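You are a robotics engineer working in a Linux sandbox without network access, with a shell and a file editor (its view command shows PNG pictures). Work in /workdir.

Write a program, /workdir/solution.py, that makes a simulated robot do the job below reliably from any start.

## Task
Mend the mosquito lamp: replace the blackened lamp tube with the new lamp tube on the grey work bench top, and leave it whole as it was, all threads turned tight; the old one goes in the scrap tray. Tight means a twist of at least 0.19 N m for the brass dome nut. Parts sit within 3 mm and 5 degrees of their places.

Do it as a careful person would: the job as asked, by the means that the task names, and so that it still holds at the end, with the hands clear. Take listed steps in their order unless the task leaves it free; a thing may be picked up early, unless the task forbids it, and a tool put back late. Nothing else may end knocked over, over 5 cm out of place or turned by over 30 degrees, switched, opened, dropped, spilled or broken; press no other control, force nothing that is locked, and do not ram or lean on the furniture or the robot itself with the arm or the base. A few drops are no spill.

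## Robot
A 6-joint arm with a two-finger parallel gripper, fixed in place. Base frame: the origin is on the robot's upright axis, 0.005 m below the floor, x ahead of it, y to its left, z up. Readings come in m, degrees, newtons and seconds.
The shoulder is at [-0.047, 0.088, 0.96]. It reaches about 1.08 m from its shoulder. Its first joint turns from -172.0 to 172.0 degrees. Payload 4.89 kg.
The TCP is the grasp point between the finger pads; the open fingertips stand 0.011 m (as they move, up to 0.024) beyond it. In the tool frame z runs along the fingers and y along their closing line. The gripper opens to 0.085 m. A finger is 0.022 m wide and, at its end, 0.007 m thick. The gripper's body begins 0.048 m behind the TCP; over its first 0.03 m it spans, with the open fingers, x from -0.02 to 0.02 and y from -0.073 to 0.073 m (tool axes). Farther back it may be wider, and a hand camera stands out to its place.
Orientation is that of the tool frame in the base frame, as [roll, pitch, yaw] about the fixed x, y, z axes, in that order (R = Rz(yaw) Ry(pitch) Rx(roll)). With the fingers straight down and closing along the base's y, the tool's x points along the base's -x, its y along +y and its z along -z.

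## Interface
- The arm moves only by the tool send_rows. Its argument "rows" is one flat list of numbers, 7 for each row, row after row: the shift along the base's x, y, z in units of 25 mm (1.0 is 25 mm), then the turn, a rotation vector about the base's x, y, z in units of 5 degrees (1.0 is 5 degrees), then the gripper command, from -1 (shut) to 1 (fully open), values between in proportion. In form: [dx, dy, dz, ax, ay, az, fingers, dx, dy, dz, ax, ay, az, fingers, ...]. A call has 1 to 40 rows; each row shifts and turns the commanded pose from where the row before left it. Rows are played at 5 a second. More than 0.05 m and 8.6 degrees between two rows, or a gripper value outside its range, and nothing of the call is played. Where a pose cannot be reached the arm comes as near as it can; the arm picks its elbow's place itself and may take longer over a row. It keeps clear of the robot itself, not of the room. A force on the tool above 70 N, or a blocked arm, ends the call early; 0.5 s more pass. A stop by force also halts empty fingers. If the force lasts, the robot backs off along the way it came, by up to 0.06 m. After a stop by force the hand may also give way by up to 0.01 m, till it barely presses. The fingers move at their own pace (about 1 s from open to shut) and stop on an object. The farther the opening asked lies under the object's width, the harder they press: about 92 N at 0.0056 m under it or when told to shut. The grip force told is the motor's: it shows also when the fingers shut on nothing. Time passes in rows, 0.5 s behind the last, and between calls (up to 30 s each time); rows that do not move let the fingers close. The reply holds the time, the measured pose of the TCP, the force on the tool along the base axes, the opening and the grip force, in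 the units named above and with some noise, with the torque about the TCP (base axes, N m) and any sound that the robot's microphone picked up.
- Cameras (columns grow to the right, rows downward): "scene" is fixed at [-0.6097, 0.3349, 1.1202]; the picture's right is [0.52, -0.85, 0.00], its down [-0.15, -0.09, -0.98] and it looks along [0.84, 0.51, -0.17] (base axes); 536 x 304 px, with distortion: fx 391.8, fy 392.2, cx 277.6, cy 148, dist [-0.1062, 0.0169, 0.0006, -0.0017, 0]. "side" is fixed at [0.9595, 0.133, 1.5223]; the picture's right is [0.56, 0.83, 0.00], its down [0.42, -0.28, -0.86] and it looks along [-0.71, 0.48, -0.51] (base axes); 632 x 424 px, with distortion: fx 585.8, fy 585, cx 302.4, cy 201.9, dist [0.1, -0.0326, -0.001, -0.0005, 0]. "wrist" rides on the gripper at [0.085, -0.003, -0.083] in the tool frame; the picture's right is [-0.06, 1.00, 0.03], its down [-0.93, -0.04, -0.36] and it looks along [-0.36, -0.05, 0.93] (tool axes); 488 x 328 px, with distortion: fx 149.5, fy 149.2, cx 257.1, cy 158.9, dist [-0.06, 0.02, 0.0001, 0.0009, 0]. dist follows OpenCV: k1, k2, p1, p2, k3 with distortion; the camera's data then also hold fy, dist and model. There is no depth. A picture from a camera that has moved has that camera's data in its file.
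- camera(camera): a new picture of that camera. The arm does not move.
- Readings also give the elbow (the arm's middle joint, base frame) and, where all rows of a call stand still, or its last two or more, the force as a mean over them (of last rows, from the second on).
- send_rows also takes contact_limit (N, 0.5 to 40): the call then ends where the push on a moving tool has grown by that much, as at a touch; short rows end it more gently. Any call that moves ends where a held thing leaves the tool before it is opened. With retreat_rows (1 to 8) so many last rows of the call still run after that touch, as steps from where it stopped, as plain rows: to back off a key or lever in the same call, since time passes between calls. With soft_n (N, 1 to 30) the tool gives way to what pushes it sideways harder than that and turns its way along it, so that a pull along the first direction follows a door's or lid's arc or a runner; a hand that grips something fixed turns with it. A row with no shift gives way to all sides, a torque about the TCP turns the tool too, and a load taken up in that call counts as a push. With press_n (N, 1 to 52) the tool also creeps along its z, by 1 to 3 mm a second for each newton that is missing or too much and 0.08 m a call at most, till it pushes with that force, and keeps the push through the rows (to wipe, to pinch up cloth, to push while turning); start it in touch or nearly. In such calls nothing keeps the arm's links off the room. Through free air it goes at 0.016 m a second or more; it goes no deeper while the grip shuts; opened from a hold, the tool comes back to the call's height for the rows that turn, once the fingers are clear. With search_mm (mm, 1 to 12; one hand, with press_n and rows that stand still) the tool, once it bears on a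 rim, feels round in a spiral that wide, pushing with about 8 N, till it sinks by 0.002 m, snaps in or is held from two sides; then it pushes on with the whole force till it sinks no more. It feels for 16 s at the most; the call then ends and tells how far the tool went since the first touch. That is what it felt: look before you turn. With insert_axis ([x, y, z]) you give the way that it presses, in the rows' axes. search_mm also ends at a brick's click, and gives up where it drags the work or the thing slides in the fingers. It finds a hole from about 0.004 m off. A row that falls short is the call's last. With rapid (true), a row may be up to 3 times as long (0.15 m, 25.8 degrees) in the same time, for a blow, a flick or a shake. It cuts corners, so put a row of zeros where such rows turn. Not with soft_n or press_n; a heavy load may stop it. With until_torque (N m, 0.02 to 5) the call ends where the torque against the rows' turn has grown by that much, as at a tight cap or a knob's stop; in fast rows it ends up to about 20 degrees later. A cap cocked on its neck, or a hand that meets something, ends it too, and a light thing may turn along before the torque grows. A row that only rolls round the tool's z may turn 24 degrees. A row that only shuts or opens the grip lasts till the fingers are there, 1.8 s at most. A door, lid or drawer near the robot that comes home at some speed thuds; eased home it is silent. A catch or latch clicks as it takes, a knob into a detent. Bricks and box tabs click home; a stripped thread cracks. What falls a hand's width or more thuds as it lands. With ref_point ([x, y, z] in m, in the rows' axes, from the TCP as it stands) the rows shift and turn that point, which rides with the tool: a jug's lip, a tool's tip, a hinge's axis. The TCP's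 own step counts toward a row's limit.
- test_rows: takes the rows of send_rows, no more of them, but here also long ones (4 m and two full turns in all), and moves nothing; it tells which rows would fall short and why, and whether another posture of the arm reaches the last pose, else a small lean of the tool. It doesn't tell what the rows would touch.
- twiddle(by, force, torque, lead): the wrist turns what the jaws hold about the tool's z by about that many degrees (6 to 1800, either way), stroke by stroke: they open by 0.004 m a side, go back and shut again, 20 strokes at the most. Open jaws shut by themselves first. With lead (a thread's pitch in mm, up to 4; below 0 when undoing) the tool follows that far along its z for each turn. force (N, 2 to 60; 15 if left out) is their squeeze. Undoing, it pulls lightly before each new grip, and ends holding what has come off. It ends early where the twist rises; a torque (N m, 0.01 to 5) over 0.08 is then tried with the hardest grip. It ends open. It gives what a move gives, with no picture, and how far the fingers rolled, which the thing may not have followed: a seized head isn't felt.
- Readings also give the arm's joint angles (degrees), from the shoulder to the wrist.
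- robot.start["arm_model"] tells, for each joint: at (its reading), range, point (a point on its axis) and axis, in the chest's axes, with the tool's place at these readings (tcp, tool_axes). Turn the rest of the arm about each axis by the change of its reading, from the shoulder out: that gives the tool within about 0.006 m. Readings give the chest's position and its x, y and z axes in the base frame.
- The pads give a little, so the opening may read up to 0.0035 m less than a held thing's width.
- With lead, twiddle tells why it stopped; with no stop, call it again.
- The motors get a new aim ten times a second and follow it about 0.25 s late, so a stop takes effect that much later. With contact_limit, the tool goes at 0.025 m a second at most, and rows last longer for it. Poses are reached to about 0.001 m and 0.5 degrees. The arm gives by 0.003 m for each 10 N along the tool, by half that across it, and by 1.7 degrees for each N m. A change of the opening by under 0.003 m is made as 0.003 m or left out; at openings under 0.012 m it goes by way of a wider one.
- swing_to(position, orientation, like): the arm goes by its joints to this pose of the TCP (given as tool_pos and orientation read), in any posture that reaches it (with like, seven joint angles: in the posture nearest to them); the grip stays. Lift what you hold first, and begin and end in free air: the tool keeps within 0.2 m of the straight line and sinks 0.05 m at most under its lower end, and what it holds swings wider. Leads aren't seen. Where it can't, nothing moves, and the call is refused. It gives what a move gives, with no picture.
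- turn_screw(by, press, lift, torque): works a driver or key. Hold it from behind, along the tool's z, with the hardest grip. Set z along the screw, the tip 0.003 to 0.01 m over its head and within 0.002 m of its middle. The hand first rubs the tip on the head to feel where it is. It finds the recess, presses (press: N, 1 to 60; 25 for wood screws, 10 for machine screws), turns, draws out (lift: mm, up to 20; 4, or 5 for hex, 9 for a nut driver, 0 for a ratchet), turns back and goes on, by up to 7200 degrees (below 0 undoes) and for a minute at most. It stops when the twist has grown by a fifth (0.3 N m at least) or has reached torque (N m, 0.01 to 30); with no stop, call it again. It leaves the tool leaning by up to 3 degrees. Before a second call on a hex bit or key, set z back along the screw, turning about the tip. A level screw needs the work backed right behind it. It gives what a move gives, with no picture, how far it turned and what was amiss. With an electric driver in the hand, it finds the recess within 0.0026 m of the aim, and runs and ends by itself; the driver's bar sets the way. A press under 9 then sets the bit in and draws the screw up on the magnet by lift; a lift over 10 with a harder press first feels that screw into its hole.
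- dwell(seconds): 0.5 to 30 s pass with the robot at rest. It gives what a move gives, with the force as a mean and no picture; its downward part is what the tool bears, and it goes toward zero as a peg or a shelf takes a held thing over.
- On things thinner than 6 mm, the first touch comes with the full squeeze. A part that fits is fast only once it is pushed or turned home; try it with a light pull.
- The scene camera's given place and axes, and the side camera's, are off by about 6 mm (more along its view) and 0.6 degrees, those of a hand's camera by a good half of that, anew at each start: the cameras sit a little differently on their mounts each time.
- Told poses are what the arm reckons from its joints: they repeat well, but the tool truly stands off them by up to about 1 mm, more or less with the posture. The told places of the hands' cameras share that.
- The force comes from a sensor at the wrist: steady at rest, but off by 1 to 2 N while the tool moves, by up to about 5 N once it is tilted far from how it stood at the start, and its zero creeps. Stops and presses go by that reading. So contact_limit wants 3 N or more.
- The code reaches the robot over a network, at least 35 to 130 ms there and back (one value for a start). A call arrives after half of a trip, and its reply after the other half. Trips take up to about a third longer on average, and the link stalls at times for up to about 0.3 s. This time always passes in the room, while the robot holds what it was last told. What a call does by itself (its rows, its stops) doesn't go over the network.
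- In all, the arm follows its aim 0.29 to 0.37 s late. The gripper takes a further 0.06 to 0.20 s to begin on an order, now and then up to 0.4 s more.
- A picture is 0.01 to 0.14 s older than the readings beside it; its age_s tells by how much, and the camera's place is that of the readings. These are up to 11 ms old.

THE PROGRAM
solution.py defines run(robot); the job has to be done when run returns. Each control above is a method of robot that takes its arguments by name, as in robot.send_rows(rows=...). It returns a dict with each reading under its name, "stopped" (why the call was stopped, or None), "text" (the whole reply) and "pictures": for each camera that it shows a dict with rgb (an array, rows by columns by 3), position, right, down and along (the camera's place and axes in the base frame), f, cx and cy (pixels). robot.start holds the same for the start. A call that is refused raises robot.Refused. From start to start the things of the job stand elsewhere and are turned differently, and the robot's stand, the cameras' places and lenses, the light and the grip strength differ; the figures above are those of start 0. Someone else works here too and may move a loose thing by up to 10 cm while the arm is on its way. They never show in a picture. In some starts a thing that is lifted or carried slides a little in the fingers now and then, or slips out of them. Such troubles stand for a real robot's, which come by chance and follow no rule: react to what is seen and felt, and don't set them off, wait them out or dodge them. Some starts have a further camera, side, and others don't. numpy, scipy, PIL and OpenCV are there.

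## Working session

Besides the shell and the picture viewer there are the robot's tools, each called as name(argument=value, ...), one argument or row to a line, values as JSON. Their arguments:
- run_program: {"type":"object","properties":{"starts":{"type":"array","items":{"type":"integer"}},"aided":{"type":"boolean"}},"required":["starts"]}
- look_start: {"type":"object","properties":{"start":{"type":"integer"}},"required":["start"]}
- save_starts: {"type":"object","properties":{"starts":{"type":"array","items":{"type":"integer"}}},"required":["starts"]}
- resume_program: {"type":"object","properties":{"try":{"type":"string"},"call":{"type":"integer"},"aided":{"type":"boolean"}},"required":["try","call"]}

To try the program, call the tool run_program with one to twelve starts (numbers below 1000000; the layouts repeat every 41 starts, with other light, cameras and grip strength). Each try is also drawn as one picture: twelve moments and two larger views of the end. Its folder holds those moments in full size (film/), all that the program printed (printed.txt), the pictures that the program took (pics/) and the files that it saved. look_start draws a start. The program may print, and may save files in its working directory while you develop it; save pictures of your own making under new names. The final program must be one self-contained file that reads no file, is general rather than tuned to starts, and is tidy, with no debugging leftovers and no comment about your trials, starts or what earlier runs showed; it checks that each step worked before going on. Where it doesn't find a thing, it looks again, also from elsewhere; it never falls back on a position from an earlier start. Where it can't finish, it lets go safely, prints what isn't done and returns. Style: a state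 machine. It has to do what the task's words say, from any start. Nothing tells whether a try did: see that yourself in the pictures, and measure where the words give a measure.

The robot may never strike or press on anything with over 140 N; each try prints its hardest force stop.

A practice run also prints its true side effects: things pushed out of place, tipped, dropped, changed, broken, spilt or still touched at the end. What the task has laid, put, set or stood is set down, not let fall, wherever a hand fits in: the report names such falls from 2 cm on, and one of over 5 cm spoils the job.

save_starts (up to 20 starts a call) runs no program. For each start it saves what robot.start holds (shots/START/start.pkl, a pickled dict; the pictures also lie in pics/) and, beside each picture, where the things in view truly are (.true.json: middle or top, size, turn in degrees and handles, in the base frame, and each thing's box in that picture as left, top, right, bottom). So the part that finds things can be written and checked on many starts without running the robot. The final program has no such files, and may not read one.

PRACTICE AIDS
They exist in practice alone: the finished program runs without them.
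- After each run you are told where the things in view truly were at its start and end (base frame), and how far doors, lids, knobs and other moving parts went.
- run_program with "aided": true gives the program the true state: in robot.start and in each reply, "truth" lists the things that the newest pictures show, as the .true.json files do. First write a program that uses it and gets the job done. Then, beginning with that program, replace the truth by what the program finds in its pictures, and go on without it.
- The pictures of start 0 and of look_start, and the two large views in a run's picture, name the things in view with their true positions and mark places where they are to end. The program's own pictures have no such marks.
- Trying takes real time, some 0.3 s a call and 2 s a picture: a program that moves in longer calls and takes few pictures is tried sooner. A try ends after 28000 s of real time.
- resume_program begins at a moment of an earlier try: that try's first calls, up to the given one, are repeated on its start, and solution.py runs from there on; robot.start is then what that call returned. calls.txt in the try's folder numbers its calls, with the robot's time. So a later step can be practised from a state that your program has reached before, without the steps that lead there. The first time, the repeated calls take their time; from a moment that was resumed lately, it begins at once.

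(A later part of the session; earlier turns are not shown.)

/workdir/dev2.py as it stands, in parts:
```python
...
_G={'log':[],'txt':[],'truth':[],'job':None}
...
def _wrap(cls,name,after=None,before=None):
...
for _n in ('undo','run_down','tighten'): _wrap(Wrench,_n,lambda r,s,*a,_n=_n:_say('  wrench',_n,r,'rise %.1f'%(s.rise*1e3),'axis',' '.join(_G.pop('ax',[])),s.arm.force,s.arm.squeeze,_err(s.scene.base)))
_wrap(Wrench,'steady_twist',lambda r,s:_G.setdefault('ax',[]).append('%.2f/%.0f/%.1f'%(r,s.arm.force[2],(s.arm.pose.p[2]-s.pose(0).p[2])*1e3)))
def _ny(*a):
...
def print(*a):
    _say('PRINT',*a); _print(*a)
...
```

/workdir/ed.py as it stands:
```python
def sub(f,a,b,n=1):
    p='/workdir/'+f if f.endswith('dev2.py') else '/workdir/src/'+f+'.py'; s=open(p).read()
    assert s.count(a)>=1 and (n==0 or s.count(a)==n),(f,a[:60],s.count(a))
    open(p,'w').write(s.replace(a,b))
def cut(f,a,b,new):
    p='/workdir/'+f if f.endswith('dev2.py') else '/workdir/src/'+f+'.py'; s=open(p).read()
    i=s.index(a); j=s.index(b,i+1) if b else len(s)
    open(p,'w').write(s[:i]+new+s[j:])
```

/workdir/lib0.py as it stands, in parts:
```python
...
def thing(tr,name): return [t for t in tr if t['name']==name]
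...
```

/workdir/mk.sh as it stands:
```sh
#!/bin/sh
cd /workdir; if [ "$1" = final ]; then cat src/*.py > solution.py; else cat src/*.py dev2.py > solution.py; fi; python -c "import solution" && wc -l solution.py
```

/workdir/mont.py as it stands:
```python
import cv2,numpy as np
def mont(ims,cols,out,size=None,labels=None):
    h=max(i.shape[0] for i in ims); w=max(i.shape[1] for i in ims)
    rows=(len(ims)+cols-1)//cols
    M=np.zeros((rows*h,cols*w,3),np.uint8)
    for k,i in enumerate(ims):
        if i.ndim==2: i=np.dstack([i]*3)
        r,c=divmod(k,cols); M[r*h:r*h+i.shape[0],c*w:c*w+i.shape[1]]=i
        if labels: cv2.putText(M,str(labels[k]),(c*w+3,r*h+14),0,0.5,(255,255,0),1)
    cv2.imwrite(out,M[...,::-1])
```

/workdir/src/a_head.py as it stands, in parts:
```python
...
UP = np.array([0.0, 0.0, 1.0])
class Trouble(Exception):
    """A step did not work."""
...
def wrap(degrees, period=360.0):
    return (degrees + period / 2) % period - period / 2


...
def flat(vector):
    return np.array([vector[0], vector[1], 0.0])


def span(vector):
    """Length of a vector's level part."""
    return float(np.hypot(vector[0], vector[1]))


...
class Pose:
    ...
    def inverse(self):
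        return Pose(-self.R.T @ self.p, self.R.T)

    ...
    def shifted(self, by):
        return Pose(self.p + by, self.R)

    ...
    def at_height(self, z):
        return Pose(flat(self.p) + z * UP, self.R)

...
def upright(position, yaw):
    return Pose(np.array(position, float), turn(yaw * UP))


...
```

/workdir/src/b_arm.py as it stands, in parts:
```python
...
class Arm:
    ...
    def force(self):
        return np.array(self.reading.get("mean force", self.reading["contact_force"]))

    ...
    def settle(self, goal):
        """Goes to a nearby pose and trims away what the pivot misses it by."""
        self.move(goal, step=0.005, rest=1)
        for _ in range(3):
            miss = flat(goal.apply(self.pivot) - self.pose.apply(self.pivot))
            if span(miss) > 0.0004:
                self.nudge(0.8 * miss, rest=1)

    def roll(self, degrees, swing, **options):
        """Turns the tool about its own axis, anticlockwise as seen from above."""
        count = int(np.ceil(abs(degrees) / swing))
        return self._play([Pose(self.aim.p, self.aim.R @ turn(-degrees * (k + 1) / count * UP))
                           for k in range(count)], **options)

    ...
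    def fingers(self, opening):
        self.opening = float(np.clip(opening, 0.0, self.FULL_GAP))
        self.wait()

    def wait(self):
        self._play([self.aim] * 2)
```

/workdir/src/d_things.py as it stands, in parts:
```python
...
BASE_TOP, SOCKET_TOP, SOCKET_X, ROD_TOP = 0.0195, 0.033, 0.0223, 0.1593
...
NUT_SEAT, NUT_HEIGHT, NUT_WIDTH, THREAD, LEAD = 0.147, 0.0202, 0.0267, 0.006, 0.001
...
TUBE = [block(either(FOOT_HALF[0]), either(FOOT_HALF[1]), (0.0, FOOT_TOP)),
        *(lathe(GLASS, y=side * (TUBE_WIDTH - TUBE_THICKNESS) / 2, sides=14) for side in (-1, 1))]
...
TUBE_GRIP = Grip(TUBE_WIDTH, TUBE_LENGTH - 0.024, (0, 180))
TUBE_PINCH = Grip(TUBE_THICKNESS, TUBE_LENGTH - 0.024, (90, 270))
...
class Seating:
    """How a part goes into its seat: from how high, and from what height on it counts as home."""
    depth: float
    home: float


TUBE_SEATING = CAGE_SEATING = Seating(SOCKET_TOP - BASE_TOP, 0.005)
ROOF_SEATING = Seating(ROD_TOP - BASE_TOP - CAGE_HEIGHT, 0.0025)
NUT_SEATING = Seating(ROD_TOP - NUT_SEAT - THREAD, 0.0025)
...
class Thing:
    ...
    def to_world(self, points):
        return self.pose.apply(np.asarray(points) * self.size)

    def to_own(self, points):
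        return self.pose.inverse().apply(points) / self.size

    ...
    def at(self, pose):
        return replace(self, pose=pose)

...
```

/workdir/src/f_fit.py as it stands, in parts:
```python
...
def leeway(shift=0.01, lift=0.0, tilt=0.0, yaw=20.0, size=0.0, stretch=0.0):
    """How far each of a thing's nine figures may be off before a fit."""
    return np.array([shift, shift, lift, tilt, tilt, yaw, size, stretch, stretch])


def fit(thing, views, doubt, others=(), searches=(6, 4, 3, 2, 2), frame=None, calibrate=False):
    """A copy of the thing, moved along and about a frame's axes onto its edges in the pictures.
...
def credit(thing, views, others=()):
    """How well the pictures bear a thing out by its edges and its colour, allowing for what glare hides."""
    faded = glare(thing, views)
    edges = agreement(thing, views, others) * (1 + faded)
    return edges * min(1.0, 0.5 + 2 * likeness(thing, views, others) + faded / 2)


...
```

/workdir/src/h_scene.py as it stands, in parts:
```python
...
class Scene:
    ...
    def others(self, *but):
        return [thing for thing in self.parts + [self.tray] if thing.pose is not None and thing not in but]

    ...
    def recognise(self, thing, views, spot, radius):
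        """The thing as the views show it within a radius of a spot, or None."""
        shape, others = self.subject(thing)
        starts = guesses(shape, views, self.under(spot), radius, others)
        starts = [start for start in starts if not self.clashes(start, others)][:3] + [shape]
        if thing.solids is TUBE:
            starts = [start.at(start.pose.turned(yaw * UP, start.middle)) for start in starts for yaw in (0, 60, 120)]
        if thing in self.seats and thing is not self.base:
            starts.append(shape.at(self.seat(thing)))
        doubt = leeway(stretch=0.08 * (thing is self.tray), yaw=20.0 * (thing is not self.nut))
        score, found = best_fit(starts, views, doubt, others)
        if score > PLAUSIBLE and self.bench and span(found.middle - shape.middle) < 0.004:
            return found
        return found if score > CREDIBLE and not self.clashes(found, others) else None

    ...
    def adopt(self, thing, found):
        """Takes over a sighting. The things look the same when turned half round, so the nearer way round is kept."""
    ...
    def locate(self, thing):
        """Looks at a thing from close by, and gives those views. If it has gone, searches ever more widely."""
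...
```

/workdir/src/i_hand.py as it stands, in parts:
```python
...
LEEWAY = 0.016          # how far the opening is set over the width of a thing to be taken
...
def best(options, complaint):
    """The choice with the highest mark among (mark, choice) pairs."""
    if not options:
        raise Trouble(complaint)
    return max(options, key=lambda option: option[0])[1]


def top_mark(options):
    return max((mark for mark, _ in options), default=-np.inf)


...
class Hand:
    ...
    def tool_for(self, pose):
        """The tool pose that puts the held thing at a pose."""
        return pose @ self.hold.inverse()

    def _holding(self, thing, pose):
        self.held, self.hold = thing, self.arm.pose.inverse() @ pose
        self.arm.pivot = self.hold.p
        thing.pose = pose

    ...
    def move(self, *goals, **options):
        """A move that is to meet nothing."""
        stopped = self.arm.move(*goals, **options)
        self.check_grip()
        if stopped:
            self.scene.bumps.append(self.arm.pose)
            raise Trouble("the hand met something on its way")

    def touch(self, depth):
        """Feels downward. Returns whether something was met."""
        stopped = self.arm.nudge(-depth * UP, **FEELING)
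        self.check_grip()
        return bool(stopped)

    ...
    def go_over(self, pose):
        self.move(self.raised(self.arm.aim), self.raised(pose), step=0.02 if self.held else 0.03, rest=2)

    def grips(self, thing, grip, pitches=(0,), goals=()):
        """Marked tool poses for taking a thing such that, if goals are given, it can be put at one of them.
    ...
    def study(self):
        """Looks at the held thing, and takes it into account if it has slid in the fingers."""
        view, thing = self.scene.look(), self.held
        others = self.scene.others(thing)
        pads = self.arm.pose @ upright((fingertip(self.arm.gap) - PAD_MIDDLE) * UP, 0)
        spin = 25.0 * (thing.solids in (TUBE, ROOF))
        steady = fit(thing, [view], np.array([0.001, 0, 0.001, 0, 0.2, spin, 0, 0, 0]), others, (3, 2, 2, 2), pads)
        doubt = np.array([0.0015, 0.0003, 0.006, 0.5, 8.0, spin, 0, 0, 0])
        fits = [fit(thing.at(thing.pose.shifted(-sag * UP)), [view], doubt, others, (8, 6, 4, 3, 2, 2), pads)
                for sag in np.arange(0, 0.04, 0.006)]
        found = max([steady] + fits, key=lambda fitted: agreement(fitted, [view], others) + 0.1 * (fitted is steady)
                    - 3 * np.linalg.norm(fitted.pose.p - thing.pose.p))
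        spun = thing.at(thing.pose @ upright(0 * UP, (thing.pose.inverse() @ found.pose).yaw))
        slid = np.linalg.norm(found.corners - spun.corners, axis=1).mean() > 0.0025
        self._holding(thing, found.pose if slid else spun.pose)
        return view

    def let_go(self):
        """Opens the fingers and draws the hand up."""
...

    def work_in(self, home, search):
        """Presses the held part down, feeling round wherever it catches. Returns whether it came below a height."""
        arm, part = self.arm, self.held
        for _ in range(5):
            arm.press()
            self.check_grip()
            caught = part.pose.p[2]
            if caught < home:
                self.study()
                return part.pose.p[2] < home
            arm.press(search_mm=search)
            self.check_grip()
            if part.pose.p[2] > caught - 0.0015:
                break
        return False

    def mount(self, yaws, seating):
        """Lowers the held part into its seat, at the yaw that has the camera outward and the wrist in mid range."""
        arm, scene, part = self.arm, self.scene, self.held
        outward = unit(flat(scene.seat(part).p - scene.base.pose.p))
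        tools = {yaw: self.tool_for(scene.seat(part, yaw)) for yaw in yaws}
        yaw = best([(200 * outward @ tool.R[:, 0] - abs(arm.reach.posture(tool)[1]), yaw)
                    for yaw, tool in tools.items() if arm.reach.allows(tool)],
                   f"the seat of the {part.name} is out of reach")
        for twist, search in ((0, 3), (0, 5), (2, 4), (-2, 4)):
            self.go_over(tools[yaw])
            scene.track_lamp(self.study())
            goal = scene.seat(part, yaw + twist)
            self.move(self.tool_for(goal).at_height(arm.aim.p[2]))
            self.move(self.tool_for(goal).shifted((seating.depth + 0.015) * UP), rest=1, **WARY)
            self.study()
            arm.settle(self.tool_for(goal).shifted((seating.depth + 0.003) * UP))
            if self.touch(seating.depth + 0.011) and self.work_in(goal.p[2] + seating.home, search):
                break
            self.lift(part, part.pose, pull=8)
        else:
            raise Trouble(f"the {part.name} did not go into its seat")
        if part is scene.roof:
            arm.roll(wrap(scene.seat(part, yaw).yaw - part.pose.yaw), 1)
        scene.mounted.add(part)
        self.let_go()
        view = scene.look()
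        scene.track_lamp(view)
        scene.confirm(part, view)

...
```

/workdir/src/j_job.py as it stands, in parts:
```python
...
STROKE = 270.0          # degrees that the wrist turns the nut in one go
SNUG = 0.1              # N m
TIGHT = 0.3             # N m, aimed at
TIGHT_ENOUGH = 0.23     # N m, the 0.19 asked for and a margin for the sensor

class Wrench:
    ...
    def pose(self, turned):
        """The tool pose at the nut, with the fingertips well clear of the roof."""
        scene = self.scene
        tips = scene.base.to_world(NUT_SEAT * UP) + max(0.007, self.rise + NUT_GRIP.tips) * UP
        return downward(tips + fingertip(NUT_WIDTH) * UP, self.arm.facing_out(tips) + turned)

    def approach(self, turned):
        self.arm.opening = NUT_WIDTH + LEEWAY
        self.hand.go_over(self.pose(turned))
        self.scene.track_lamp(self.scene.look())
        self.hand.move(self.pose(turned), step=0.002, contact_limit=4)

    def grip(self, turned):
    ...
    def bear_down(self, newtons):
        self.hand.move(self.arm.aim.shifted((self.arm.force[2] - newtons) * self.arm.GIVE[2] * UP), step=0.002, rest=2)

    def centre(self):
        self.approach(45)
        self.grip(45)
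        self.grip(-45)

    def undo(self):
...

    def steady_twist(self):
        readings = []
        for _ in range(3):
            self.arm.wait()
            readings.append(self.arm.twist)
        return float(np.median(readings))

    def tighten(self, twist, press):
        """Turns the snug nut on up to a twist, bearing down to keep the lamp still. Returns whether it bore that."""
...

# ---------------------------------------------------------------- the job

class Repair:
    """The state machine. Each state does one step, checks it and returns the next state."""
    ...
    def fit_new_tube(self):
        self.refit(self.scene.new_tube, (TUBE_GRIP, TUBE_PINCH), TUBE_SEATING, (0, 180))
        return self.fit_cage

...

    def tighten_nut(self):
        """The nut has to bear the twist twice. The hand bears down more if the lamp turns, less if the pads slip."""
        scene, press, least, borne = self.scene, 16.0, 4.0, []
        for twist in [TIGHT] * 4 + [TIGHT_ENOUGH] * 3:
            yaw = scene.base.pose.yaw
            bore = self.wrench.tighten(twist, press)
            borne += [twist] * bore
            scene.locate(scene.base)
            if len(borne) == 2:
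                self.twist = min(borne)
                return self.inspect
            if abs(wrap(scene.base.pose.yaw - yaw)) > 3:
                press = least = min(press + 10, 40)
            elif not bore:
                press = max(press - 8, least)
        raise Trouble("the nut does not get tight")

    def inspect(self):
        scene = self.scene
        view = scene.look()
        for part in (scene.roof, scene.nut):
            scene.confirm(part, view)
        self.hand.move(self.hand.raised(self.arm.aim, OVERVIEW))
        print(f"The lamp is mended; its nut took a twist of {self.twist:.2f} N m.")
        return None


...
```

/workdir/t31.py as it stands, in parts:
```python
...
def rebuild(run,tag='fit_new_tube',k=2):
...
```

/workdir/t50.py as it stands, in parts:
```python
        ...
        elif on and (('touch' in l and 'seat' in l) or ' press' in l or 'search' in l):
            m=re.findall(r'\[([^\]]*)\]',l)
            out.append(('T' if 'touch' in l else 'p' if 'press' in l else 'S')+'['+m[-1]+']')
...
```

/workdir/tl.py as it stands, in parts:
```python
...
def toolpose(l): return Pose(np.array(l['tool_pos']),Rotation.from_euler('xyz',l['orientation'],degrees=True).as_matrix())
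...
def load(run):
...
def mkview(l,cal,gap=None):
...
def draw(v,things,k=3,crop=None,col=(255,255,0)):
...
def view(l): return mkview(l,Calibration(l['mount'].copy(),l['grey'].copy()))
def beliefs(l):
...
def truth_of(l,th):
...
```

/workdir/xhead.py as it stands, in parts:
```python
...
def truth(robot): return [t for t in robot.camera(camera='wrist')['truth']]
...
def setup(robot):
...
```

```bash
cd /workdir; cat x.sh xhead.py; cat e30.py | head -60; sed -n 392,420p runs/043_start173/calls.txt | cut -c1-200
```

```text
#!/bin/sh
cd /workdir; python - <<P
import pickle,glob
S=pickle.load(open('shots/0/start.pkl','rb'))
m=pickle.dumps({k:S[k] for k in ('arm_model','chest position')})
open('solution.py','w').write(''.join(open(f).read() for f in sorted(glob.glob('src/*.py')))+open('xhead.py').read().replace('MODELBYTES',repr(m))+open('$1').read())
P
python -c "import solution"

# ===== experiment head
import pickle, traceback
class _R:
    def __init__(s,r,st): s.r=r; s.start=st; s.Refused=r.Refused
    def __getattr__(s,n): return getattr(s.r,n)
_MODEL=pickle.loads(MODELBYTES)
_N={'lamp base':'mosquito lamp base','cage':'lamp cage','roof':'lamp roof','dome nut':'brass dome nut','new tube':'lamp tube','blackened tube':'blackened lamp tube','scrap tray':'scrap tray'}
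def truth(robot): return [t for t in robot.camera(camera='wrist')['truth']]
def tr(T,name): return [t for t in T if t['name']==_N[name] and 'centre' in t][0]
def setup(robot):
    J=Repair(_R(robot,dict(robot.start,**_MODEL)))
    T=truth(robot); b=tr(T,'lamp base'); S=J.scene
    S.level=b['foot_top_z'][0]; sc=(b['foot_top_z'][1]-S.level)/ROD_TOP
    S.place_lamp(upright([*b['centre'][:2],S.level],b['yaw']),np.ones(3)*sc)
    return J
def run(robot):
    J=setup(robot); A,S,H,W=J.arm,J.scene,J.hand,J.wrench
    def tq(n=4):
        o=[]
        for _ in range(n): A.wait(); o.append(A.twist)
        return o
    print('open',tq(6))
    A.opening=NUT_WIDTH+LEEWAY; H.go_over(W.pose(45)); H.move(W.pose(45),step=0.002,contact_limit=4)
    print('open at nut',tq())
    W.grip(45); print('grip45',tq()); W.grip(-45); print('grip-45',tq(),A.squeeze)
    for rep in range(2):
        A.fingers(0.0); print('hard',tq(),A.squeeze,A.gap)
        W.bear_down(16 if rep==0 else 3); W.bear_down(16 if rep==0 else 3); print('bear',tq(),A.force)
        o=[]
        for k in range(9):
            A.roll(-2,2); o.append(A.twist)
        print('roll',o,tq(),A.force)
        A.fingers(NUT_WIDTH+LEEWAY); print('released',tq())
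        T=truth(robot); print([(t['name'],t['yaw']) for t in T if t['name'] in('brass dome nut','mosquito lamp base')])
        W.grip(-45)
    r=robot.twiddle(by=60,force=40,torque=0.3); print(r['text'])
392 888.6 s send_rows
393 891.9 s send_rows
394 892.1 s camera
395 897.9 s send_rows
396 898.9 s send_rows
397 900.0 s send_rows
398 901.2 s send_rows
399 902.3 s send_rows
400 903.5 s send_rows
401 905.9 s send_rows
402 907.5 s send_rows
403 908.4 s send_rows
404 910.0 s send_rows
405 911.1 s send_rows
406 913.5 s send_rows
407 914.9 s send_rows
408 916.1 s send_rows
409 917.2 s send_rows
410 918.4 s send_rows
411 920.1 s send_rows
412 921.5 s send_rows
413 924.9 s send_rows
414 925.8 s send_rows
415 927.8 s send_rows
416 929.8 s send_rows
417 932.4 s send_rows
418 932.5 s camera
419 936.7 s send_rows
420 936.8 s camera
```

```bash
cd /workdir; for f in runs/0[34]*/dev.txt; do echo "$(echo $f | cut -c6-17) $(grep 'wrench tighten' $f | sed 's/.*tighten \([TF]\).*axis [0-9.]* [0-9.]* \([-0-9.]*\)\/.*/\1\2/' | tr '\n' ' ') | $(grep nutyaw $f | sed 's/.*nutyaw //' | tr '\n' ' ')"; done
```

```text
031_start29/ F0.02 T0.05 T0.01  | 102 99 95 92 
031_start30/ T0.00 T0.03  | 48 38 37 
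031_start71/ T0.00 T-0.02  | 16 11 9 
031_start84/ T0.00 T-0.05  | 35 25 22 
031_start85/ T0.04 T-0.10  | 20 10 6 
031_start86/ T-0.04 T-0.06  | -38 -52 -51 
031_start87/ T0.12 T0.07  | 61 57 55 
031_start88/ T0.07 T0.00  | 41 32 26 
031_start89/ F0.02 F0.00 T0.08 T0.04  | -79 -79 -84 -88 -91 
031_start90/ T-0.02 T-0.14  | -54 -62 -66 
031_start92/ T-0.03 T0.05  | -74 -84 -88 
031_start93/ T0.06 T0.08  | -85 -89 -90 
032_start94/ T-0.02 T-0.05  | -5 -2 -14 -14 
032_start95/ T0.02 T-0.05  | -95 -95 -99 -102 
032_start96/  | 
032_start97/ T0.04 T0.01  | 129 129 124 122 
039_start125 T-0.06 T0.06  | 32 17 16 
039_start167 F-0.05 T0.10 T0.09  | 34 25 22 20 
039_start176 F-0.04 T0.05 T0.05  | 70 60 56 53 
039_start216 T-0.04 T-0.05  | -112 -117 -118 
039_start230 T0.08 F-0.02 T0.03  | 45 41 37 33 
039_start231 F0.03 T-0.18 T-0.10  | 99 81 77 75 
039_start270  | 
039_start96/ T-0.04 T-0.05  | 37 26 25 
040_start145 F-0.08 T-0.17 T-0.09  | -12 -29 -32 -35 
040_start166  | 
040_start173  | 
040_start190  | 
040_start213  | 
040_start232 T-0.09 T-0.13  | 103 99 98 
040_start233  | 
040_start251  | 
040_start252  | 
040_start263  | 
040_start270  | 
040_start96/ T-0.04 T-0.02  | 36 26 25 
041_start166  | 
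041_start190  | 
041_start213 T0.00 T0.04  | -5 -15 -22 
041_start233  | 
041_start251  | 
041_start263 T0.05 T0.07  | -65 -73 -77 
042_start166 T-0.01 T-0.07  | 15 5 1 
042_start190  | 
042_start213 T-0.03 T0.00  | -91 -100 -101 
042_start233 T-0.04 T0.09  | 57 44 42 
042_start251 F-0.09 T-0.18 T-0.10  | 90 74 73 72 
042_start252 T-0.06 T0.07  | 108 97 99 
042_start270 F-0.03 T0.08 T0.00  | -42 -52 -52 -54 
043_start173 F-0.09 F-0.01 F-0.08 F-0.13 F-0.09 F-0.16 T0.06 F-0.03 T0.06 F-0.09 T0.08  | -84 -85 -85 -86 -86 -86 -86 -80 -85 -85 -85 -84 
043_start287 T0.06 T0.04  | 114 110 109 
043_start288 T0.05 T0.07  | -118 -129 -130 
043_start289 T0.07 T-0.07  | 32 20 18 
043_start290 F-0.03 T0.03 T0.01  | -14 -29 -30 -31 
043_start291 T0.11 T0.11  | -25 -31 -36 
043_start292 T0.03 T-0.03  | 97 89 89 
043_start293 T-0.06 T-0.08  | 10 -3 -12 
043_start294 T-0.01 F-0.03 T0.04  | -68 -78 -78 -78 
043_start295 T0.08 T0.11  | -65 -76 -78 
043_start296 T0.04 T-0.06  | -105 -115 -117 
043_start297  | 
```

```bash
cd /workdir; cat > e31.py <<'E'
def run(robot):
    J=setup(robot); A,S,H,W=J.arm,J.scene,J.hand,J.wrench
    def tq(n=3):
        o=[]
        for _ in range(n): A.wait(); o.append(A.twist)
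        return o
    def ny():
        T=truth(robot); return [t['yaw'] for t in T if t['name'] in('brass dome nut','mosquito lamp base')]
    print('open',tq(6),ny())
    A.opening=NUT_WIDTH+LEEWAY; H.go_over(W.pose(45)); H.move(W.pose(45),step=0.002,contact_limit=4)
    W.grip(45); print('grip45',tq()); W.grip(-45); print('grip-45',tq(),A.squeeze)
    for rep,(ang,pr) in enumerate(((-45,16),(40,4),(-35,16))):
        W.grip(ang); print('--grip',ang,tq(),ny())
        A.fingers(0.0); print('hard',tq(),A.squeeze,A.gap)
        W.bear_down(pr); W.bear_down(pr); print('bear',tq(),A.force)
        o=[]
        for k in range(20):
            A.roll(-2,2); o.append('%.2f/%.1f'%(A.twist,A.gap*1e3))
        print('roll',*o,tq(),A.force)
        A.fingers(NUT_WIDTH+LEEWAY); print('released',tq(),ny())
    r=robot.twiddle(by=60,force=40,torque=0.3); print(r['text'][:600],ny())
E
./x.sh e31.py
```

```text
(no output)
```

resume_program(
  try="043_start173",
  call=392,
  aided=true,
)

```text
start 173: the program ran to its end; ended at 1092 s after 167 calls; force stops 0; side effects: the hand isn't clear of mz nut; picture: runs/044_start173/film.png
truly, at the start (base frame, m): mosquito lamp base middle [0.107, 0.641, 0.813], turned -16.0 degrees; lamp tube middle [-0.061, 0.845, 0.783], turned -162.0 degrees; lamp tube middle [0.087, 0.647, 0.802], turned -16.0 degrees; lamp cage middle [0.107, 0.641, 0.808], turned -16.0 degrees; lamp roof middle [0.107, 0.641, 0.866], turned -16.0 degrees; brass dome nut middle [0.107, 0.641, 0.887], turned -16.0 degrees; blackened lamp tube middle [0.128, 0.635, 0.802], turned -16.0 degrees; scrap tray top [0.103, 0.775, 0.741], turned -9.0 degrees; scrap tray middle [0.103, 0.775, 0.75], turned -9.0 degrees
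truly, at the end (base frame, m): mosquito lamp base middle [0.107, 0.641, 0.813], turned -17.0 degrees; lamp tube middle [0.128, 0.635, 0.802], turned -17.0 degrees; lamp tube middle [0.086, 0.647, 0.802], turned -17.0 degrees; lamp cage middle [0.107, 0.641, 0.808], turned -17.0 degrees; lamp roof middle [0.107, 0.641, 0.866], turned -17.0 degrees; brass dome nut middle [0.107, 0.641, 0.887], turned -118.0 degrees; blackened lamp tube middle [0.11, 0.774, 0.747], turned 171.0 degrees; scrap tray top [0.101, 0.777, 0.741], turned -9.0 degrees; scrap tray middle [0.101, 0.777, 0.75], turned -9.0 degrees; tennis ball middle [-0.21, 0.62, 0.773], turned -16.0 degrees; brown lost property dish middle [-0.21, 0.62, 0.749], turned -16.0 degrees; yellow pump head middle [-0.204, 0.754, 0.747], turned -15.0 degrees; lamp leaflet middle [0.111, 1.018, 0.872], turned 4.0 degrees; pink pump middle [-0.265, 0.856, 0.798], turned -2.0 degrees
open [-0.03, -0.03, -0.03, -0.03, -0.03, -0.03] [-16.0, -100.0]
grip45 [-0.02, -0.01, -0.01]
grip-45 [-0.07, -0.06, 0.01] 30.8
--grip -45 [-0.01, -0.04, -0.03] [-16.0, -100.0]
hard [0.11, -0.12, -0.21] 62.8 0.026
bear [-0.05, -0.01, -0.02] [-1.41 -2.23 12.75]
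roll 0.12/26.0 0.06/26.0 0.00/26.0 0.07/26.0 0.13/26.0 0.13/25.6 0.14/26.0 0.23/26.0 0.26/26.0 0.30/26.0 0.37/26.0 0.39/26.0 0.41/26.0 0.44/26.0 0.52/26.0 0.51/26.0 0.55/26.0 0.47/26.0 0.53/26.0 0.57/26.0 [0.45, 0.34, 0.28] [-0.62 -1.11  8.02]
released [0.01, 0.01, 0.0] [-16.0, -113.0]
--grip 40 [-0.08, -0.06, -0.07] [-16.0, -113.0]
hard [0.11, 0.11, 0.11] 62.3 0.0264
bear [-0.1, -0.05, 0.1] [-0.4  -0.18  4.19]
roll 0.33/26.4 0.30/26.0 0.26/26.0 0.22/26.0 0.10/26.0 0.09/26.0 0.06/26.0 0.13/26.0 0.13/26.0 0.10/25.6 0.21/26.0 0.26/26.0 0.43/26.0 0.50/26.0 0.57/26.0 0.49/26.0 0.47/26.0 0.54/26.0 0.57/26.0 0.53/26.0 [0.29, 0.32, 0.06] [-0.22  0.71  2.65]
released [-0.02, -0.02, -0.02] [-17.0, -114.0]
--grip -35 [-0.03, -0.02, 0.02] [-17.0, -114.0]
hard [-0.05, 0.19, 0.11] 61.9 0.026
bear [0.22, 0.19, 0.17] [-1.4  -2.41 14.5 ]
roll 0.48/26.0 0.48/26.0 0.50/26.0 0.57/26.0 0.51/26.0 0.50/26.0 0.43/26.0 0.43/26.0 0.40/26.0 0.34/26.4 0.29/26.0 0.23/26.0 0.20/26.0 0.16/26.0 0.12/26.0 0.07/26.0 0.09/26.0 0.11/26.0 0.08/25.6 0.13/26.0 [0.09, 0.05, -0.01] [-1.25 -1.32  8.52]
released [-0.02, -0.03, -0.02] [-17.0, -116.0]
t: 1091.4
tool_pos: [0.1082, 0.6411, 0.905]
orientation: [-180.0, -0.3, 175.4]
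contact_force: [-1.5, 0.5, -0.3]
mean force: [-1.19, 0.73, -0.22]
torque: [-0.08, -0.19, -0.03]
finger_gap: 0.038
grasp_force: 0.0
joint angles: [73.5, 26.3, 0.0, 93.4, 119.6, 89.7, 78.2]
elbow: [0.1072, 0.182, 1.3409]
chest position: [0.0001, 0.0001, 0.9599]
chest axes: [[1.0, 0.0, 0.0], [0.0, 1.0, 0.0], [0.0, 0.0, 1.0]]
fingers rolled: 0.0
strokes: 2
stopped: the twist at the wrist rose to the torque asked for [-17.0, -118.0]
```

```bash
cd /workdir; cat > t51.py <<'E'
from tl import *
import re
def offs(l,name):
    v=view(l); B=beliefs(l); th=B[name]; others=[t for t in B.values() if t is not th]
    tool=toolpose(l); fr=Pose(th.pose.p,tool.R)
    f=fit(th,[v],np.array([0.003,0.002,0,0,0,10,0,0,0]),others,(3,2,2,2),fr)
    foot=replace(th,solids=th.solids[:1]); glass=replace(th,solids=th.solids[1:])
    g=fit(foot,[v],np.array([0.003,0.002,0,0,0,10,0,0,0]),others+[glass],(3,2,2,2),fr)
    return tool.R.T@(f.pose.p-th.pose.p)*1e3,tool.R.T@(g.pose.p-th.pose.p)*1e3,(th.pose.inverse()@f.pose).yaw,B,tool
for f in sorted(glob.glob('runs/0[34]*/dev.txt')):
    run=f[5:-8]; T=open(f).read()
    m=re.search(r'STATE fit_new_tube.*?study new tube pic (\d+)[^\n]*\n[^\n]*stop[^\n]*\n[^\n]*touch True bottom [\d.]+ seat \[([^\]]*)\]\n[^\n]*\n([^\n]*)',T,re.S)
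    o=re.search(r'study blackened tube pic (\d+)([^\n]*)',T)
    if not m or not o: continue
    L=load(run); i=int(m.group(1)); j=int(o.group(1))
    seat=np.array(m.group(2).split(),float); S=re.findall(r'\[([^\]]*)\]',m.group(3))[-1] if 'search' in m.group(3) else ''
    a,af,ay,B,tool=offs(L[i],'new tube'); b,bf,by,_,_=offs(L[j],'blackened tube')
    sg=np.sign(tool.R[:,0]@B['lamp base'].pose.R[:,0]); so=np.sign(toolpose(L[j-1]).R[:,0]@B['lamp base'].pose.R[:,0])
    print(run[:3],run[9:].ljust(3),'IN ' if seat[2]<5 else 'RIM','x %.1f'%(seat[0]*sg),'y %.1f'%(seat[1]*sg),'new %.1f/%.1f'%(a[0],af[0]),'old %.1f/%.1f'%(b[0],bf[0]),'same' if sg==so else 'opp ','SLID' if 'SLID' in o.group(2) else '    ',
      'abs %.1f diff %.1f'%(seat[0]*sg+a[0],seat[0]*sg+a[0]-b[0]),('moved %.1f'%((float(S.split()[0])-seat[0])*sg)) if S else '')
E
python3 t51.py | sort -k3,3
```

```text
031 30  IN  x -0.0 y -0.1 new 0.4/0.5 old -0.3/-0.7 opp       abs 0.4 diff 0.7 
031 71  IN  x 0.1 y -0.0 new -1.3/-1.3 old 0.3/-0.3 opp       abs -1.2 diff -1.5 
031 84  IN  x -0.0 y -0.3 new -0.7/-0.7 old 0.6/0.2 opp       abs -0.7 diff -1.2 
031 85  IN  x -0.4 y 0.1 new 0.1/-0.1 old 0.3/0.0 same      abs -0.3 diff -0.7 
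031 86  IN  x 0.0 y -0.4 new 0.4/0.4 old 0.2/0.0 opp       abs 0.4 diff 0.2 
031 88  IN  x 0.5 y 0.1 new -0.8/-1.0 old -0.3/-0.7 opp       abs -0.3 diff 0.0 
031 93  IN  x 0.1 y -0.3 new -1.6/-1.5 old -0.6/-0.6 same      abs -1.5 diff -0.9 
032 97  IN  x -0.2 y 0.4 new 0.1/0.1 old 0.4/0.0 opp       abs -0.1 diff -0.5 
039 96  IN  x 0.4 y -0.5 new -0.2/-0.2 old -0.7/-0.7 opp       abs 0.2 diff 0.9 
031 29  RIM x -0.6 y 0.2 new -0.4/-0.4 old 0.5/0.5 same SLID abs -1.0 diff -1.5 
031 87  RIM x 0.3 y 0.4 new 0.1/0.2 old -0.0/0.1 opp       abs 0.4 diff 0.5 
031 89  RIM x -0.4 y -0.3 new -0.2/-0.2 old 1.0/0.4 opp       abs -0.6 diff -1.6 
031 90  RIM x -0.5 y 0.4 new -0.6/-0.6 old 0.8/0.5 same      abs -1.1 diff -2.0 
031 92  RIM x -0.6 y -0.6 new -0.2/-0.2 old 1.2/1.4 opp       abs -0.8 diff -2.0 
032 94  RIM x -0.1 y 0.0 new -0.3/-0.4 old -0.3/-0.7 opp       abs -0.4 diff -0.1 
032 95  RIM x 0.7 y 0.4 new -0.2/-0.1 old 1.9/2.3 opp       abs 0.5 diff -1.4 
040 96  RIM x 0.4 y 0.4 new 0.3/0.5 old -0.1/-0.0 opp       abs 0.7 diff 0.8 
039 230 IN  x 0.5 y -0.0 new -0.8/-0.6 old 0.2/-0.0 opp       abs -0.3 diff -0.5 
039 231 IN  x 0.5 y 0.5 new -0.6/-0.6 old -0.2/-0.7 same      abs -0.1 diff 0.1 
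040 166 IN  x 0.0 y 0.2 new -0.7/-0.6 old -0.2/0.2 opp       abs -0.7 diff -0.5 
040 173 IN  x -0.1 y 0.2 new -0.9/-0.9 old -0.0/-0.1 opp       abs -1.0 diff -1.0 
040 190 IN  x -0.1 y 0.7 new -1.0/-1.0 old 0.5/-0.0 same      abs -1.1 diff -1.6 
040 213 IN  x 0.1 y -0.8 new 0.1/0.1 old 0.1/0.1 same SLID abs 0.2 diff 0.0 
040 232 IN  x 0.3 y -0.4 new -0.4/-0.5 old 0.3/-0.2 opp       abs -0.1 diff -0.4 
040 233 IN  x -0.3 y 0.5 new 0.1/0.3 old 0.0/-0.2 same      abs -0.2 diff -0.2 
040 251 IN  x 0.2 y -0.2 new -0.7/-0.7 old -0.5/-0.5 opp       abs -0.5 diff 0.0 
040 263 IN  x 0.5 y 0.7 new -0.8/-0.7 old -0.2/-0.4 opp       abs -0.3 diff -0.1 
040 270 IN  x 0.3 y -0.5 new -0.1/-0.3 old 0.4/0.3 opp       abs 0.2 diff -0.2 
041 213 IN  x 0.1 y -0.2 new -0.3/-0.3 old -0.6/-0.6 same      abs -0.2 diff 0.4 
041 233 IN  x -0.3 y 0.4 new -0.1/-0.1 old -0.0/-0.1 same      abs -0.4 diff -0.3 
041 263 IN  x 0.3 y 0.4 new -0.3/-0.2 old -0.0/-0.3 opp       abs -0.0 diff -0.0 
042 190 IN  x 0.3 y -0.6 new -0.5/-0.5 old 0.1/-0.6 same      abs -0.2 diff -0.3 
042 213 IN  x -0.3 y 0.7 new 0.3/0.3 old -0.2/-0.2 same      abs -0.0 diff 0.2 
042 233 IN  x 0.0 y 0.6 new -0.4/-0.2 old 0.1/-0.1 same      abs -0.4 diff -0.4 
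042 251 IN  x -0.4 y 0.1 new -0.2/-0.2 old -0.6/-0.6 opp       abs -0.6 diff 0.1 
042 252 IN  x 0.0 y -0.0 new -0.2/-0.3 old 0.0/-0.3 opp       abs -0.2 diff -0.2 
042 270 IN  x -0.2 y 0.1 new 0.2/0.1 old 0.8/0.7 opp       abs -0.0 diff -0.8 
043 288 IN  x -0.2 y 0.7 new 0.0/-0.0 old 0.3/-0.2 same      abs -0.2 diff -0.5 
043 289 IN  x -0.3 y 0.0 new -0.5/-0.5 old -0.4/-0.2 opp       abs -0.8 diff -0.5 
043 291 IN  x -0.2 y 0.7 new -1.0/-1.2 old 0.9/0.6 opp       abs -1.2 diff -2.1 
043 292 IN  x 0.2 y 0.4 new -0.2/-0.2 old -0.3/-0.4 opp       abs -0.0 diff 0.3 
043 293 IN  x -0.1 y 0.3 new -0.2/-0.2 old 0.3/-0.0 opp       abs -0.3 diff -0.6 
043 294 IN  x 0.0 y -0.2 new -0.2/-0.2 old -0.2/-0.5 opp       abs -0.2 diff -0.0 
043 295 IN  x -0.1 y 0.2 new -0.6/-0.5 old 0.5/0.9 same      abs -0.7 diff -1.2 
043 296 IN  x -0.2 y 0.4 new 0.1/0.1 old -0.4/-0.5 opp       abs -0.1 diff 0.2 
039 125 RIM x -0.5 y 0.6 new -1.3/-1.4 old 0.0/-0.1 opp       abs -1.8 diff -1.9 
039 167 RIM x -0.6 y 0.0 new -0.1/0.0 old 1.7/-0.9 same      abs -0.7 diff -2.4 
039 176 RIM x 0.5 y 0.4 new -0.9/-0.7 old -0.1/-0.9 opp       abs -0.4 diff -0.2 
039 216 RIM x -0.0 y 0.1 new -0.5/-0.5 old 0.1/0.2 same      abs -0.5 diff -0.6 
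039 270 RIM x 0.3 y 0.3 new -0.0/0.0 old 0.4/0.4 opp       abs 0.3 diff -0.2 
040 145 RIM x 0.5 y 0.2 new 0.0/-0.0 old 0.7/0.4 same      abs 0.5 diff -0.1 
040 252 RIM x -0.1 y -0.0 new -0.7/-0.7 old 0.3/-0.1 opp       abs -0.8 diff -1.1 
041 166 RIM x -0.3 y -0.5 new -0.1/-0.0 old -0.8/-0.6 opp       abs -0.4 diff 0.4 
041 190 RIM x 0.1 y -0.1 new 0.4/0.3 old 0.2/-0.4 same      abs 0.5 diff 0.2 
041 251 RIM x -0.2 y -0.5 new -0.3/-0.3 old -0.1/-0.0 opp       abs -0.5 diff -0.4 
042 166 RIM x -0.3 y 0.2 new -0.1/-0.1 old 0.4/-0.2 opp       abs -0.4 diff -0.8 moved -2.1
043 173 RIM x -0.4 y -0.2 new -0.7/-0.8 old 0.1/-0.0 opp       abs -1.1 diff -1.2 
043 287 RIM x -0.2 y 0.0 new -0.5/-0.6 old -0.1/-0.2 same      abs -0.7 diff -0.7 
043 290 RIM x -0.1 y -0.1 new -0.3/-0.3 old 0.6/0.3 same      abs -0.4 diff -0.9 
043 297 RIM x 0.5 y 0.7 new 0.2/0.3 old 0.7/0.7 opp       abs 0.7 diff -0.0 moved -1.9
```

```bash
cd /workdir; cat ed.py; sed -n 1,40p t31.py; cat t42.py
```

```text
def sub(f,a,b,n=1):
    p='/workdir/'+f if f.endswith('dev2.py') else '/workdir/src/'+f+'.py'; s=open(p).read()
    assert s.count(a)>=1 and (n==0 or s.count(a)==n),(f,a[:60],s.count(a))
    open(p,'w').write(s.replace(a,b))
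def cut(f,a,b,new):
    p='/workdir/'+f if f.endswith('dev2.py') else '/workdir/src/'+f+'.py'; s=open(p).read()
    i=s.index(a); j=s.index(b,i+1) if b else len(s)
    open(p,'w').write(s[:i]+new+s[j:])
from tl import *; import tl
class FA(Arm):
    def __init__(s,S): s.reach=Reach(S); s.reading=S; s.opening=0.085; s.pivot=np.zeros(3)
def rebuild(run,tag='fit_new_tube',k=2):
    L=load(run); S0=pickle.load(open('shots/0/start.pkl','rb'))
    arm=FA(S0); S=Scene(arm)
    i=[i for i,l in enumerate(L) if l['tag']==tag][k]; l=L[i]
    n=[j for j,l in enumerate(L) if l['tag']=='measure_lamp'][0]
    j=[j for j,l in enumerate(L) if l['tag']=='remove_nut'][0]
    S.calibration=Calibration(l['mount'].copy(),l['grey'].copy()); S.level=l['level']
    def setb(l):
        S.mounted=set()
        for t in S.parts+[S.tray]:
            if t.name in l['belief']:
                p,R,size,m=l['belief'][t.name]; t.pose=Pose(p,R); t.size=size
                if m: S.mounted.add(t)
    setb(L[j])
    V=[mkview(x,S.calibration) for x in L[:4]+L[n-6:n+4]]
    S.bench=Bench(V,S.base.pose.p,S.others())
    setb(l)
    return L,S,Hand(arm,S),i
if __name__=='__main__':
  for run in sys.argv[1:]:
    L,S,H,i=rebuild(run); t=S.new_tube
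    print(run,'r %.3f'%span(t.pose.p-S.arm.reach.shoulder),'rel yaw %.0f'%wrap(t.pose.yaw-bearing(t.pose.p-S.arm.reach.shoulder),180))
    for g,n in ((TUBE_GRIP,'grip'),(TUBE_PINCH,'pinch')):
        for yaw in g.yaws:
            out=[]
            for p in range(-35,36,5):
                P=grip_pose(t,g,yaw,p); sl,ro=S.arm.reach.posture(P)
                if sl>0.0: out.append('%d:%.0f/%.0f/%.0f'%(p,1e3*S.clearance(P,g.width+LEEWAY,t),sl*1e3,ro))
            print('  ',n,yaw,' '.join(out))
# replay every recognise call offline; with 'm' pretend that the belief is off by up to 10 cm
from t31 import *; import re
moved='m' in sys.argv; rng=np.random.default_rng(1)
runs=[r.split('/')[-1] for p in sys.argv[1:] for r in sorted(glob.glob('runs/'+p))]
n=bad=0
for run in runs:
    try: L,S,H,_=rebuild(run,'fit_new_tube',0)
    except IndexError: continue
    for line in open(f'runs/{run}/dev.txt'):
        m=re.search(r'recognise (.*?) pic (\d+) (\d+)',line)
        if not m: continue
        name,i,k=m.group(1),int(m.group(2)),int(m.group(3)); l=L[i]
        if l['tag']=='survey_bench' or run.endswith('270') and i>84: continue
        if name in('lamp base','scrap tray') and rng.random()<0.8: continue
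        S.mounted=set()
        for t in S.parts+[S.tray]:
            if t.name in l['belief']:
                p,R,size,mo=l['belief'][t.name]; t.pose=Pose(p,R); t.size=size
                if mo: S.mounted.add(t)
        for t in S.mounted: S.seats[t]=S.base.to_own(t.pose.p)
        th=[t for t in S.parts+[S.tray] if t.name==name][0]
        T=truth_of(l,th); true=np.array(T['centre']) if T else th.middle
        if moved:
            if th in S.mounted: continue
            th.pose=th.pose.turned(rng.uniform(-30,30)*UP,th.pose.p).shifted(rng.uniform(0.01,0.1)*heading(rng.uniform(0,360)))
        V=[mkview(x,S.calibration) for x in L[i-k+1:i+1]]
        t0=time.time(); f=S.recognise(th,V,th.middle,0.13); n+=1
        e=span(f.middle-true)*1e3 if f else None
        c=credit(f,V,S.subject(th)[1]) if f else 0
        if not f or e>4 or c<0.45: bad+=1; print(run,i,name,'err',e and round(e,1),'credit %.2f'%c,'belief off %.0f'%(span(th.middle-true)*1e3),'%.1fs'%(time.time()-t0),flush=True)
print(n,bad)
```

```bash
cd /workdir; cat > /tmp/e.py <<'E'
import sys; sys.path.insert(0,'/workdir')
from ed import *
sub('d_things','''    """How a part goes into its seat: from how high, and from what height on it counts as home."""
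    depth: float
    home: float


TUBE_SEATING = CAGE_SEATING = Seating(SOCKET_TOP - BASE_TOP, 0.005)
''','''    """How a part goes into its seat: from how high, from what height on it is home, how far aside it is tried."""
    depth: float
    home: float
    asides: tuple = (0.0,)


CAGE_SEATING = Seating(SOCKET_TOP - BASE_TOP, 0.005)
TUBE_SEATING = replace(CAGE_SEATING, asides=(0.0, 0.0011, -0.0011, 0.0022, -0.0022, 0.0))
''')
sub('i_hand','''        slid = np.linalg.norm(found.corners - spun.corners, axis=1).mean() > 0.0025
        self._holding(thing, found.pose if slid else spun.pose)
''','''        slide = max(np.linalg.norm(found.corners - spun.corners, axis=1).mean(), span(found.pose.p - spun.pose.p))
        self._holding(thing, found.pose if slide > 0.0025 else spun.pose)
''')
sub('i_hand','''    def work_in(self, home, search):
''','''    def lower_into(self, goal, seating):
        """Lowers the held part, and tries aside along the pads while it meets the rim. Returns whether it bears."""
        arm, over = self.arm, self.tool_for(goal).shifted((seating.depth + 0.003) * UP)
        for aside in seating.asides:
            arm.move(arm.aim.at_height(over.p[2]), step=0.005)
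            arm.settle(over.shifted(aside * over.R[:, 0]))
            if not self.touch(seating.depth + 0.011):
                return False
            if arm.pose.p[2] < over.p[2] - 0.009:
                break
        return True

    def work_in(self, home, search):
''')
sub('i_hand','''            arm.settle(self.tool_for(goal).shifted((seating.depth + 0.003) * UP))
            if self.touch(seating.depth + 0.011) and self.work_in(goal.p[2] + seating.home, search):
''','''            if self.lower_into(goal, seating) and self.work_in(goal.p[2] + seating.home, search):
''')
sub('i_hand','caught - 0.0015','caught - 0.003')
sub('h_scene','''        if thing.solids is TUBE:
            starts = [start.at(''','''        if thing in (self.new_tube, self.cage) and span(spot - self.base.pose.p) < 0.04:
            starts.append(shape.at(shape.pose.at_height(self.base.to_world(SOCKET_TOP * UP)[2])))
        if thing.solids is TUBE:
            starts = [start.at(''')
sub('j_job','''    def centre(self):
        self.approach(45)
        self.grip(45)
        self.grip(-45)
''','''    def centre(self, turned=-45):
        self.approach(turned + 90)
        self.grip(turned + 90)
        self.grip(turned)
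''')
cut('j_job','    def steady_twist(self):','''

# ---------------------------------------------------------------- the job''','''    def tighten(self, turned, press):
        """Turns the snug nut on by small steps, bearing down to keep the lamp still.

        Returns the highest twist that the nut bore for two steps running."""
        arm = self.arm
        zero, twists, borne = arm.twist, [0.0], 0.0
        self.centre(turned)
        arm.fingers(0.0)
        self.bear_down(press)
        self.bear_down(press)
        while borne < TIGHT and len(twists) <= LAST_ARC / 2:
            arm.roll(-2, 2)
            twists.append(arm.twist - zero)
            borne = max(borne, min(twists[-2:]))
        self.hand.let_go()
        return borne
''')
sub('j_job','''SNUG = 0.1 ''','''LAST_ARC = 22           # degrees that it turns the snug nut before the lamp is looked at again
SNUG = 0.1 ''')
sub('j_job','TIGHT_ENOUGH = 0.23 ','TIGHT_ENOUGH = 0.26 ')
cut('j_job','    def tighten_nut(self):','    def inspect(self):','''    def tighten_nut(self):
        """The pads hold best on the nut's flats, so each try goes on from where the last one ended."""
        scene, press = self.scene, 16.0
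        for tries in range(6):
            yaw = scene.base.pose.yaw
            self.twist = self.wrench.tighten(-tries * LAST_ARC, press)
            scene.locate(scene.base)
            if self.twist >= TIGHT_ENOUGH:
                return self.inspect
            if abs(wrap(scene.base.pose.yaw - yaw)) > 3:
                press = min(press + 12, 40)
        raise Trouble("the nut does not get tight")

''')
sub('dev2.py','''_wrap(Wrench,'steady_twist',lambda r,s:_G.setdefault('ax',[]).append('%.2f/%.0f/%.1f'%(r,s.arm.force[2],(s.arm.pose.p[2]-s.pose(0).p[2])*1e3)))''','''_wrap(Arm,'roll',lambda r,s,d,*a,**k:d==-2 and _G.setdefault('ax',[]).append('%.2f'%s.twist))''')
E
python3 /tmp/e.py; ./mk.sh; awk 'length>120' src/*.py
cat > t52.py <<'E'
from t31 import *
L,S,H,_=rebuild('043_start297','fit_new_tube',0)
def setb(l):
    S.mounted=set()
    for t in S.parts+[S.tray]:
        if t.name in l['belief']:
            p,R,size,mo=l['belief'][t.name]; t.pose=Pose(p,R); t.size=size
            if mo: S.mounted.add(t)
    for t in S.mounted: S.seats[t]=S.base.to_own(t.pose.p)
    S.seats[S.new_tube]=S.seats[S.sound_tube]*(-1,1,1)
th=S.new_tube
for i in (39,40,41,42):
    l=L[i]; setb(l); S.arm.reading=l; S.look=lambda:mkview(l,S.calibration); H.held=th; was=th.pose
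    H.study(); print(i,(th.pose.p-was.p)*1e3,th.pose.tilt,(th.middle-truth_of(l,th)['centre'])*1e3)
l=L[44]; setb(l); V=[mkview(x,S.calibration) for x in L[43:45]]
f=S.recognise(th,V,th.middle,0.13); print(f and (f.middle,f.pose.yaw,credit(f,V,S.others(th))))
if f:
    S.adopt(th,f)
    d=H.grips(th,TUBE_GRIP,goals=[S.seat(th,y) for y in (0,180)]); le=[o for g in (TUBE_GRIP,TUBE_PINCH) for o in H.grips(th,g,range(-35,36,5))]
    print(top_mark(d),top_mark(le),best(le,'')[0],best(le,'')[1].R[2])
E
python3 t52.py
```

```text
1830 solution.py
39 [0. 0. 0.] 0.4472128689430222 [-0.843 -0.494 -0.311]
40 [0. 0. 0.] 0.2236067069357881 [-1.422 -0.243 -0.413]
41 [ 2.535  1.505 -0.241] 2.6914683532911092 [-0.803  0.162 -1.104]
42 [3.577 1.509 1.052] 3.3839278257668517 [-1.048  0.217  0.56 ]
None
```

```bash
cd /workdir; cat >> t52.py <<'E'
z=S.base.to_world(SOCKET_TOP*UP)[2]
fs=[]
for yaw in range(0,180,30):
    f=fit(th.at(upright(flat(th.pose.p)+z*UP,th.pose.yaw+yaw)),V,leeway(),S.others(th)); print(yaw,f.middle,f.pose.yaw,credit(f,V,S.others(th))); fs.append(f)
f=max(fs,key=lambda f:credit(f,V,S.others(th)))
mont([draw(v,[f],5,(f.middle,90,90),col=(0,255,255)) for v in V],2,'v/a.png')
E
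python3 t52.py
```

```text
39 [0. 0. 0.] 0.4472128689430222 [-0.843 -0.494 -0.311]
40 [0. 0. 0.] 0.2236067069357881 [-1.422 -0.243 -0.413]
41 [ 2.535  1.505 -0.241] 2.6914683532911092 [-0.803  0.162 -1.104]
42 [3.577 1.509 1.052] 3.3839278257668517 [-1.048  0.217  0.56 ]
None
0 [0.046 0.698 0.81 ] -150.57202887488964 0.42167403670321707
30 [0.046 0.703 0.81 ] -116.14044337388947 0.38886658311808237
60 [0.047 0.703 0.81 ] -96.53201414928209 0.42098510468256706
90 [0.046 0.701 0.81 ] -70.4220763137186 0.4793581467183708
120 [0.047 0.699 0.81 ] -47.46068255494478 0.4477925992901431
150 [0.045 0.698 0.81 ] -10.985438907011526 0.45007766945366245
```

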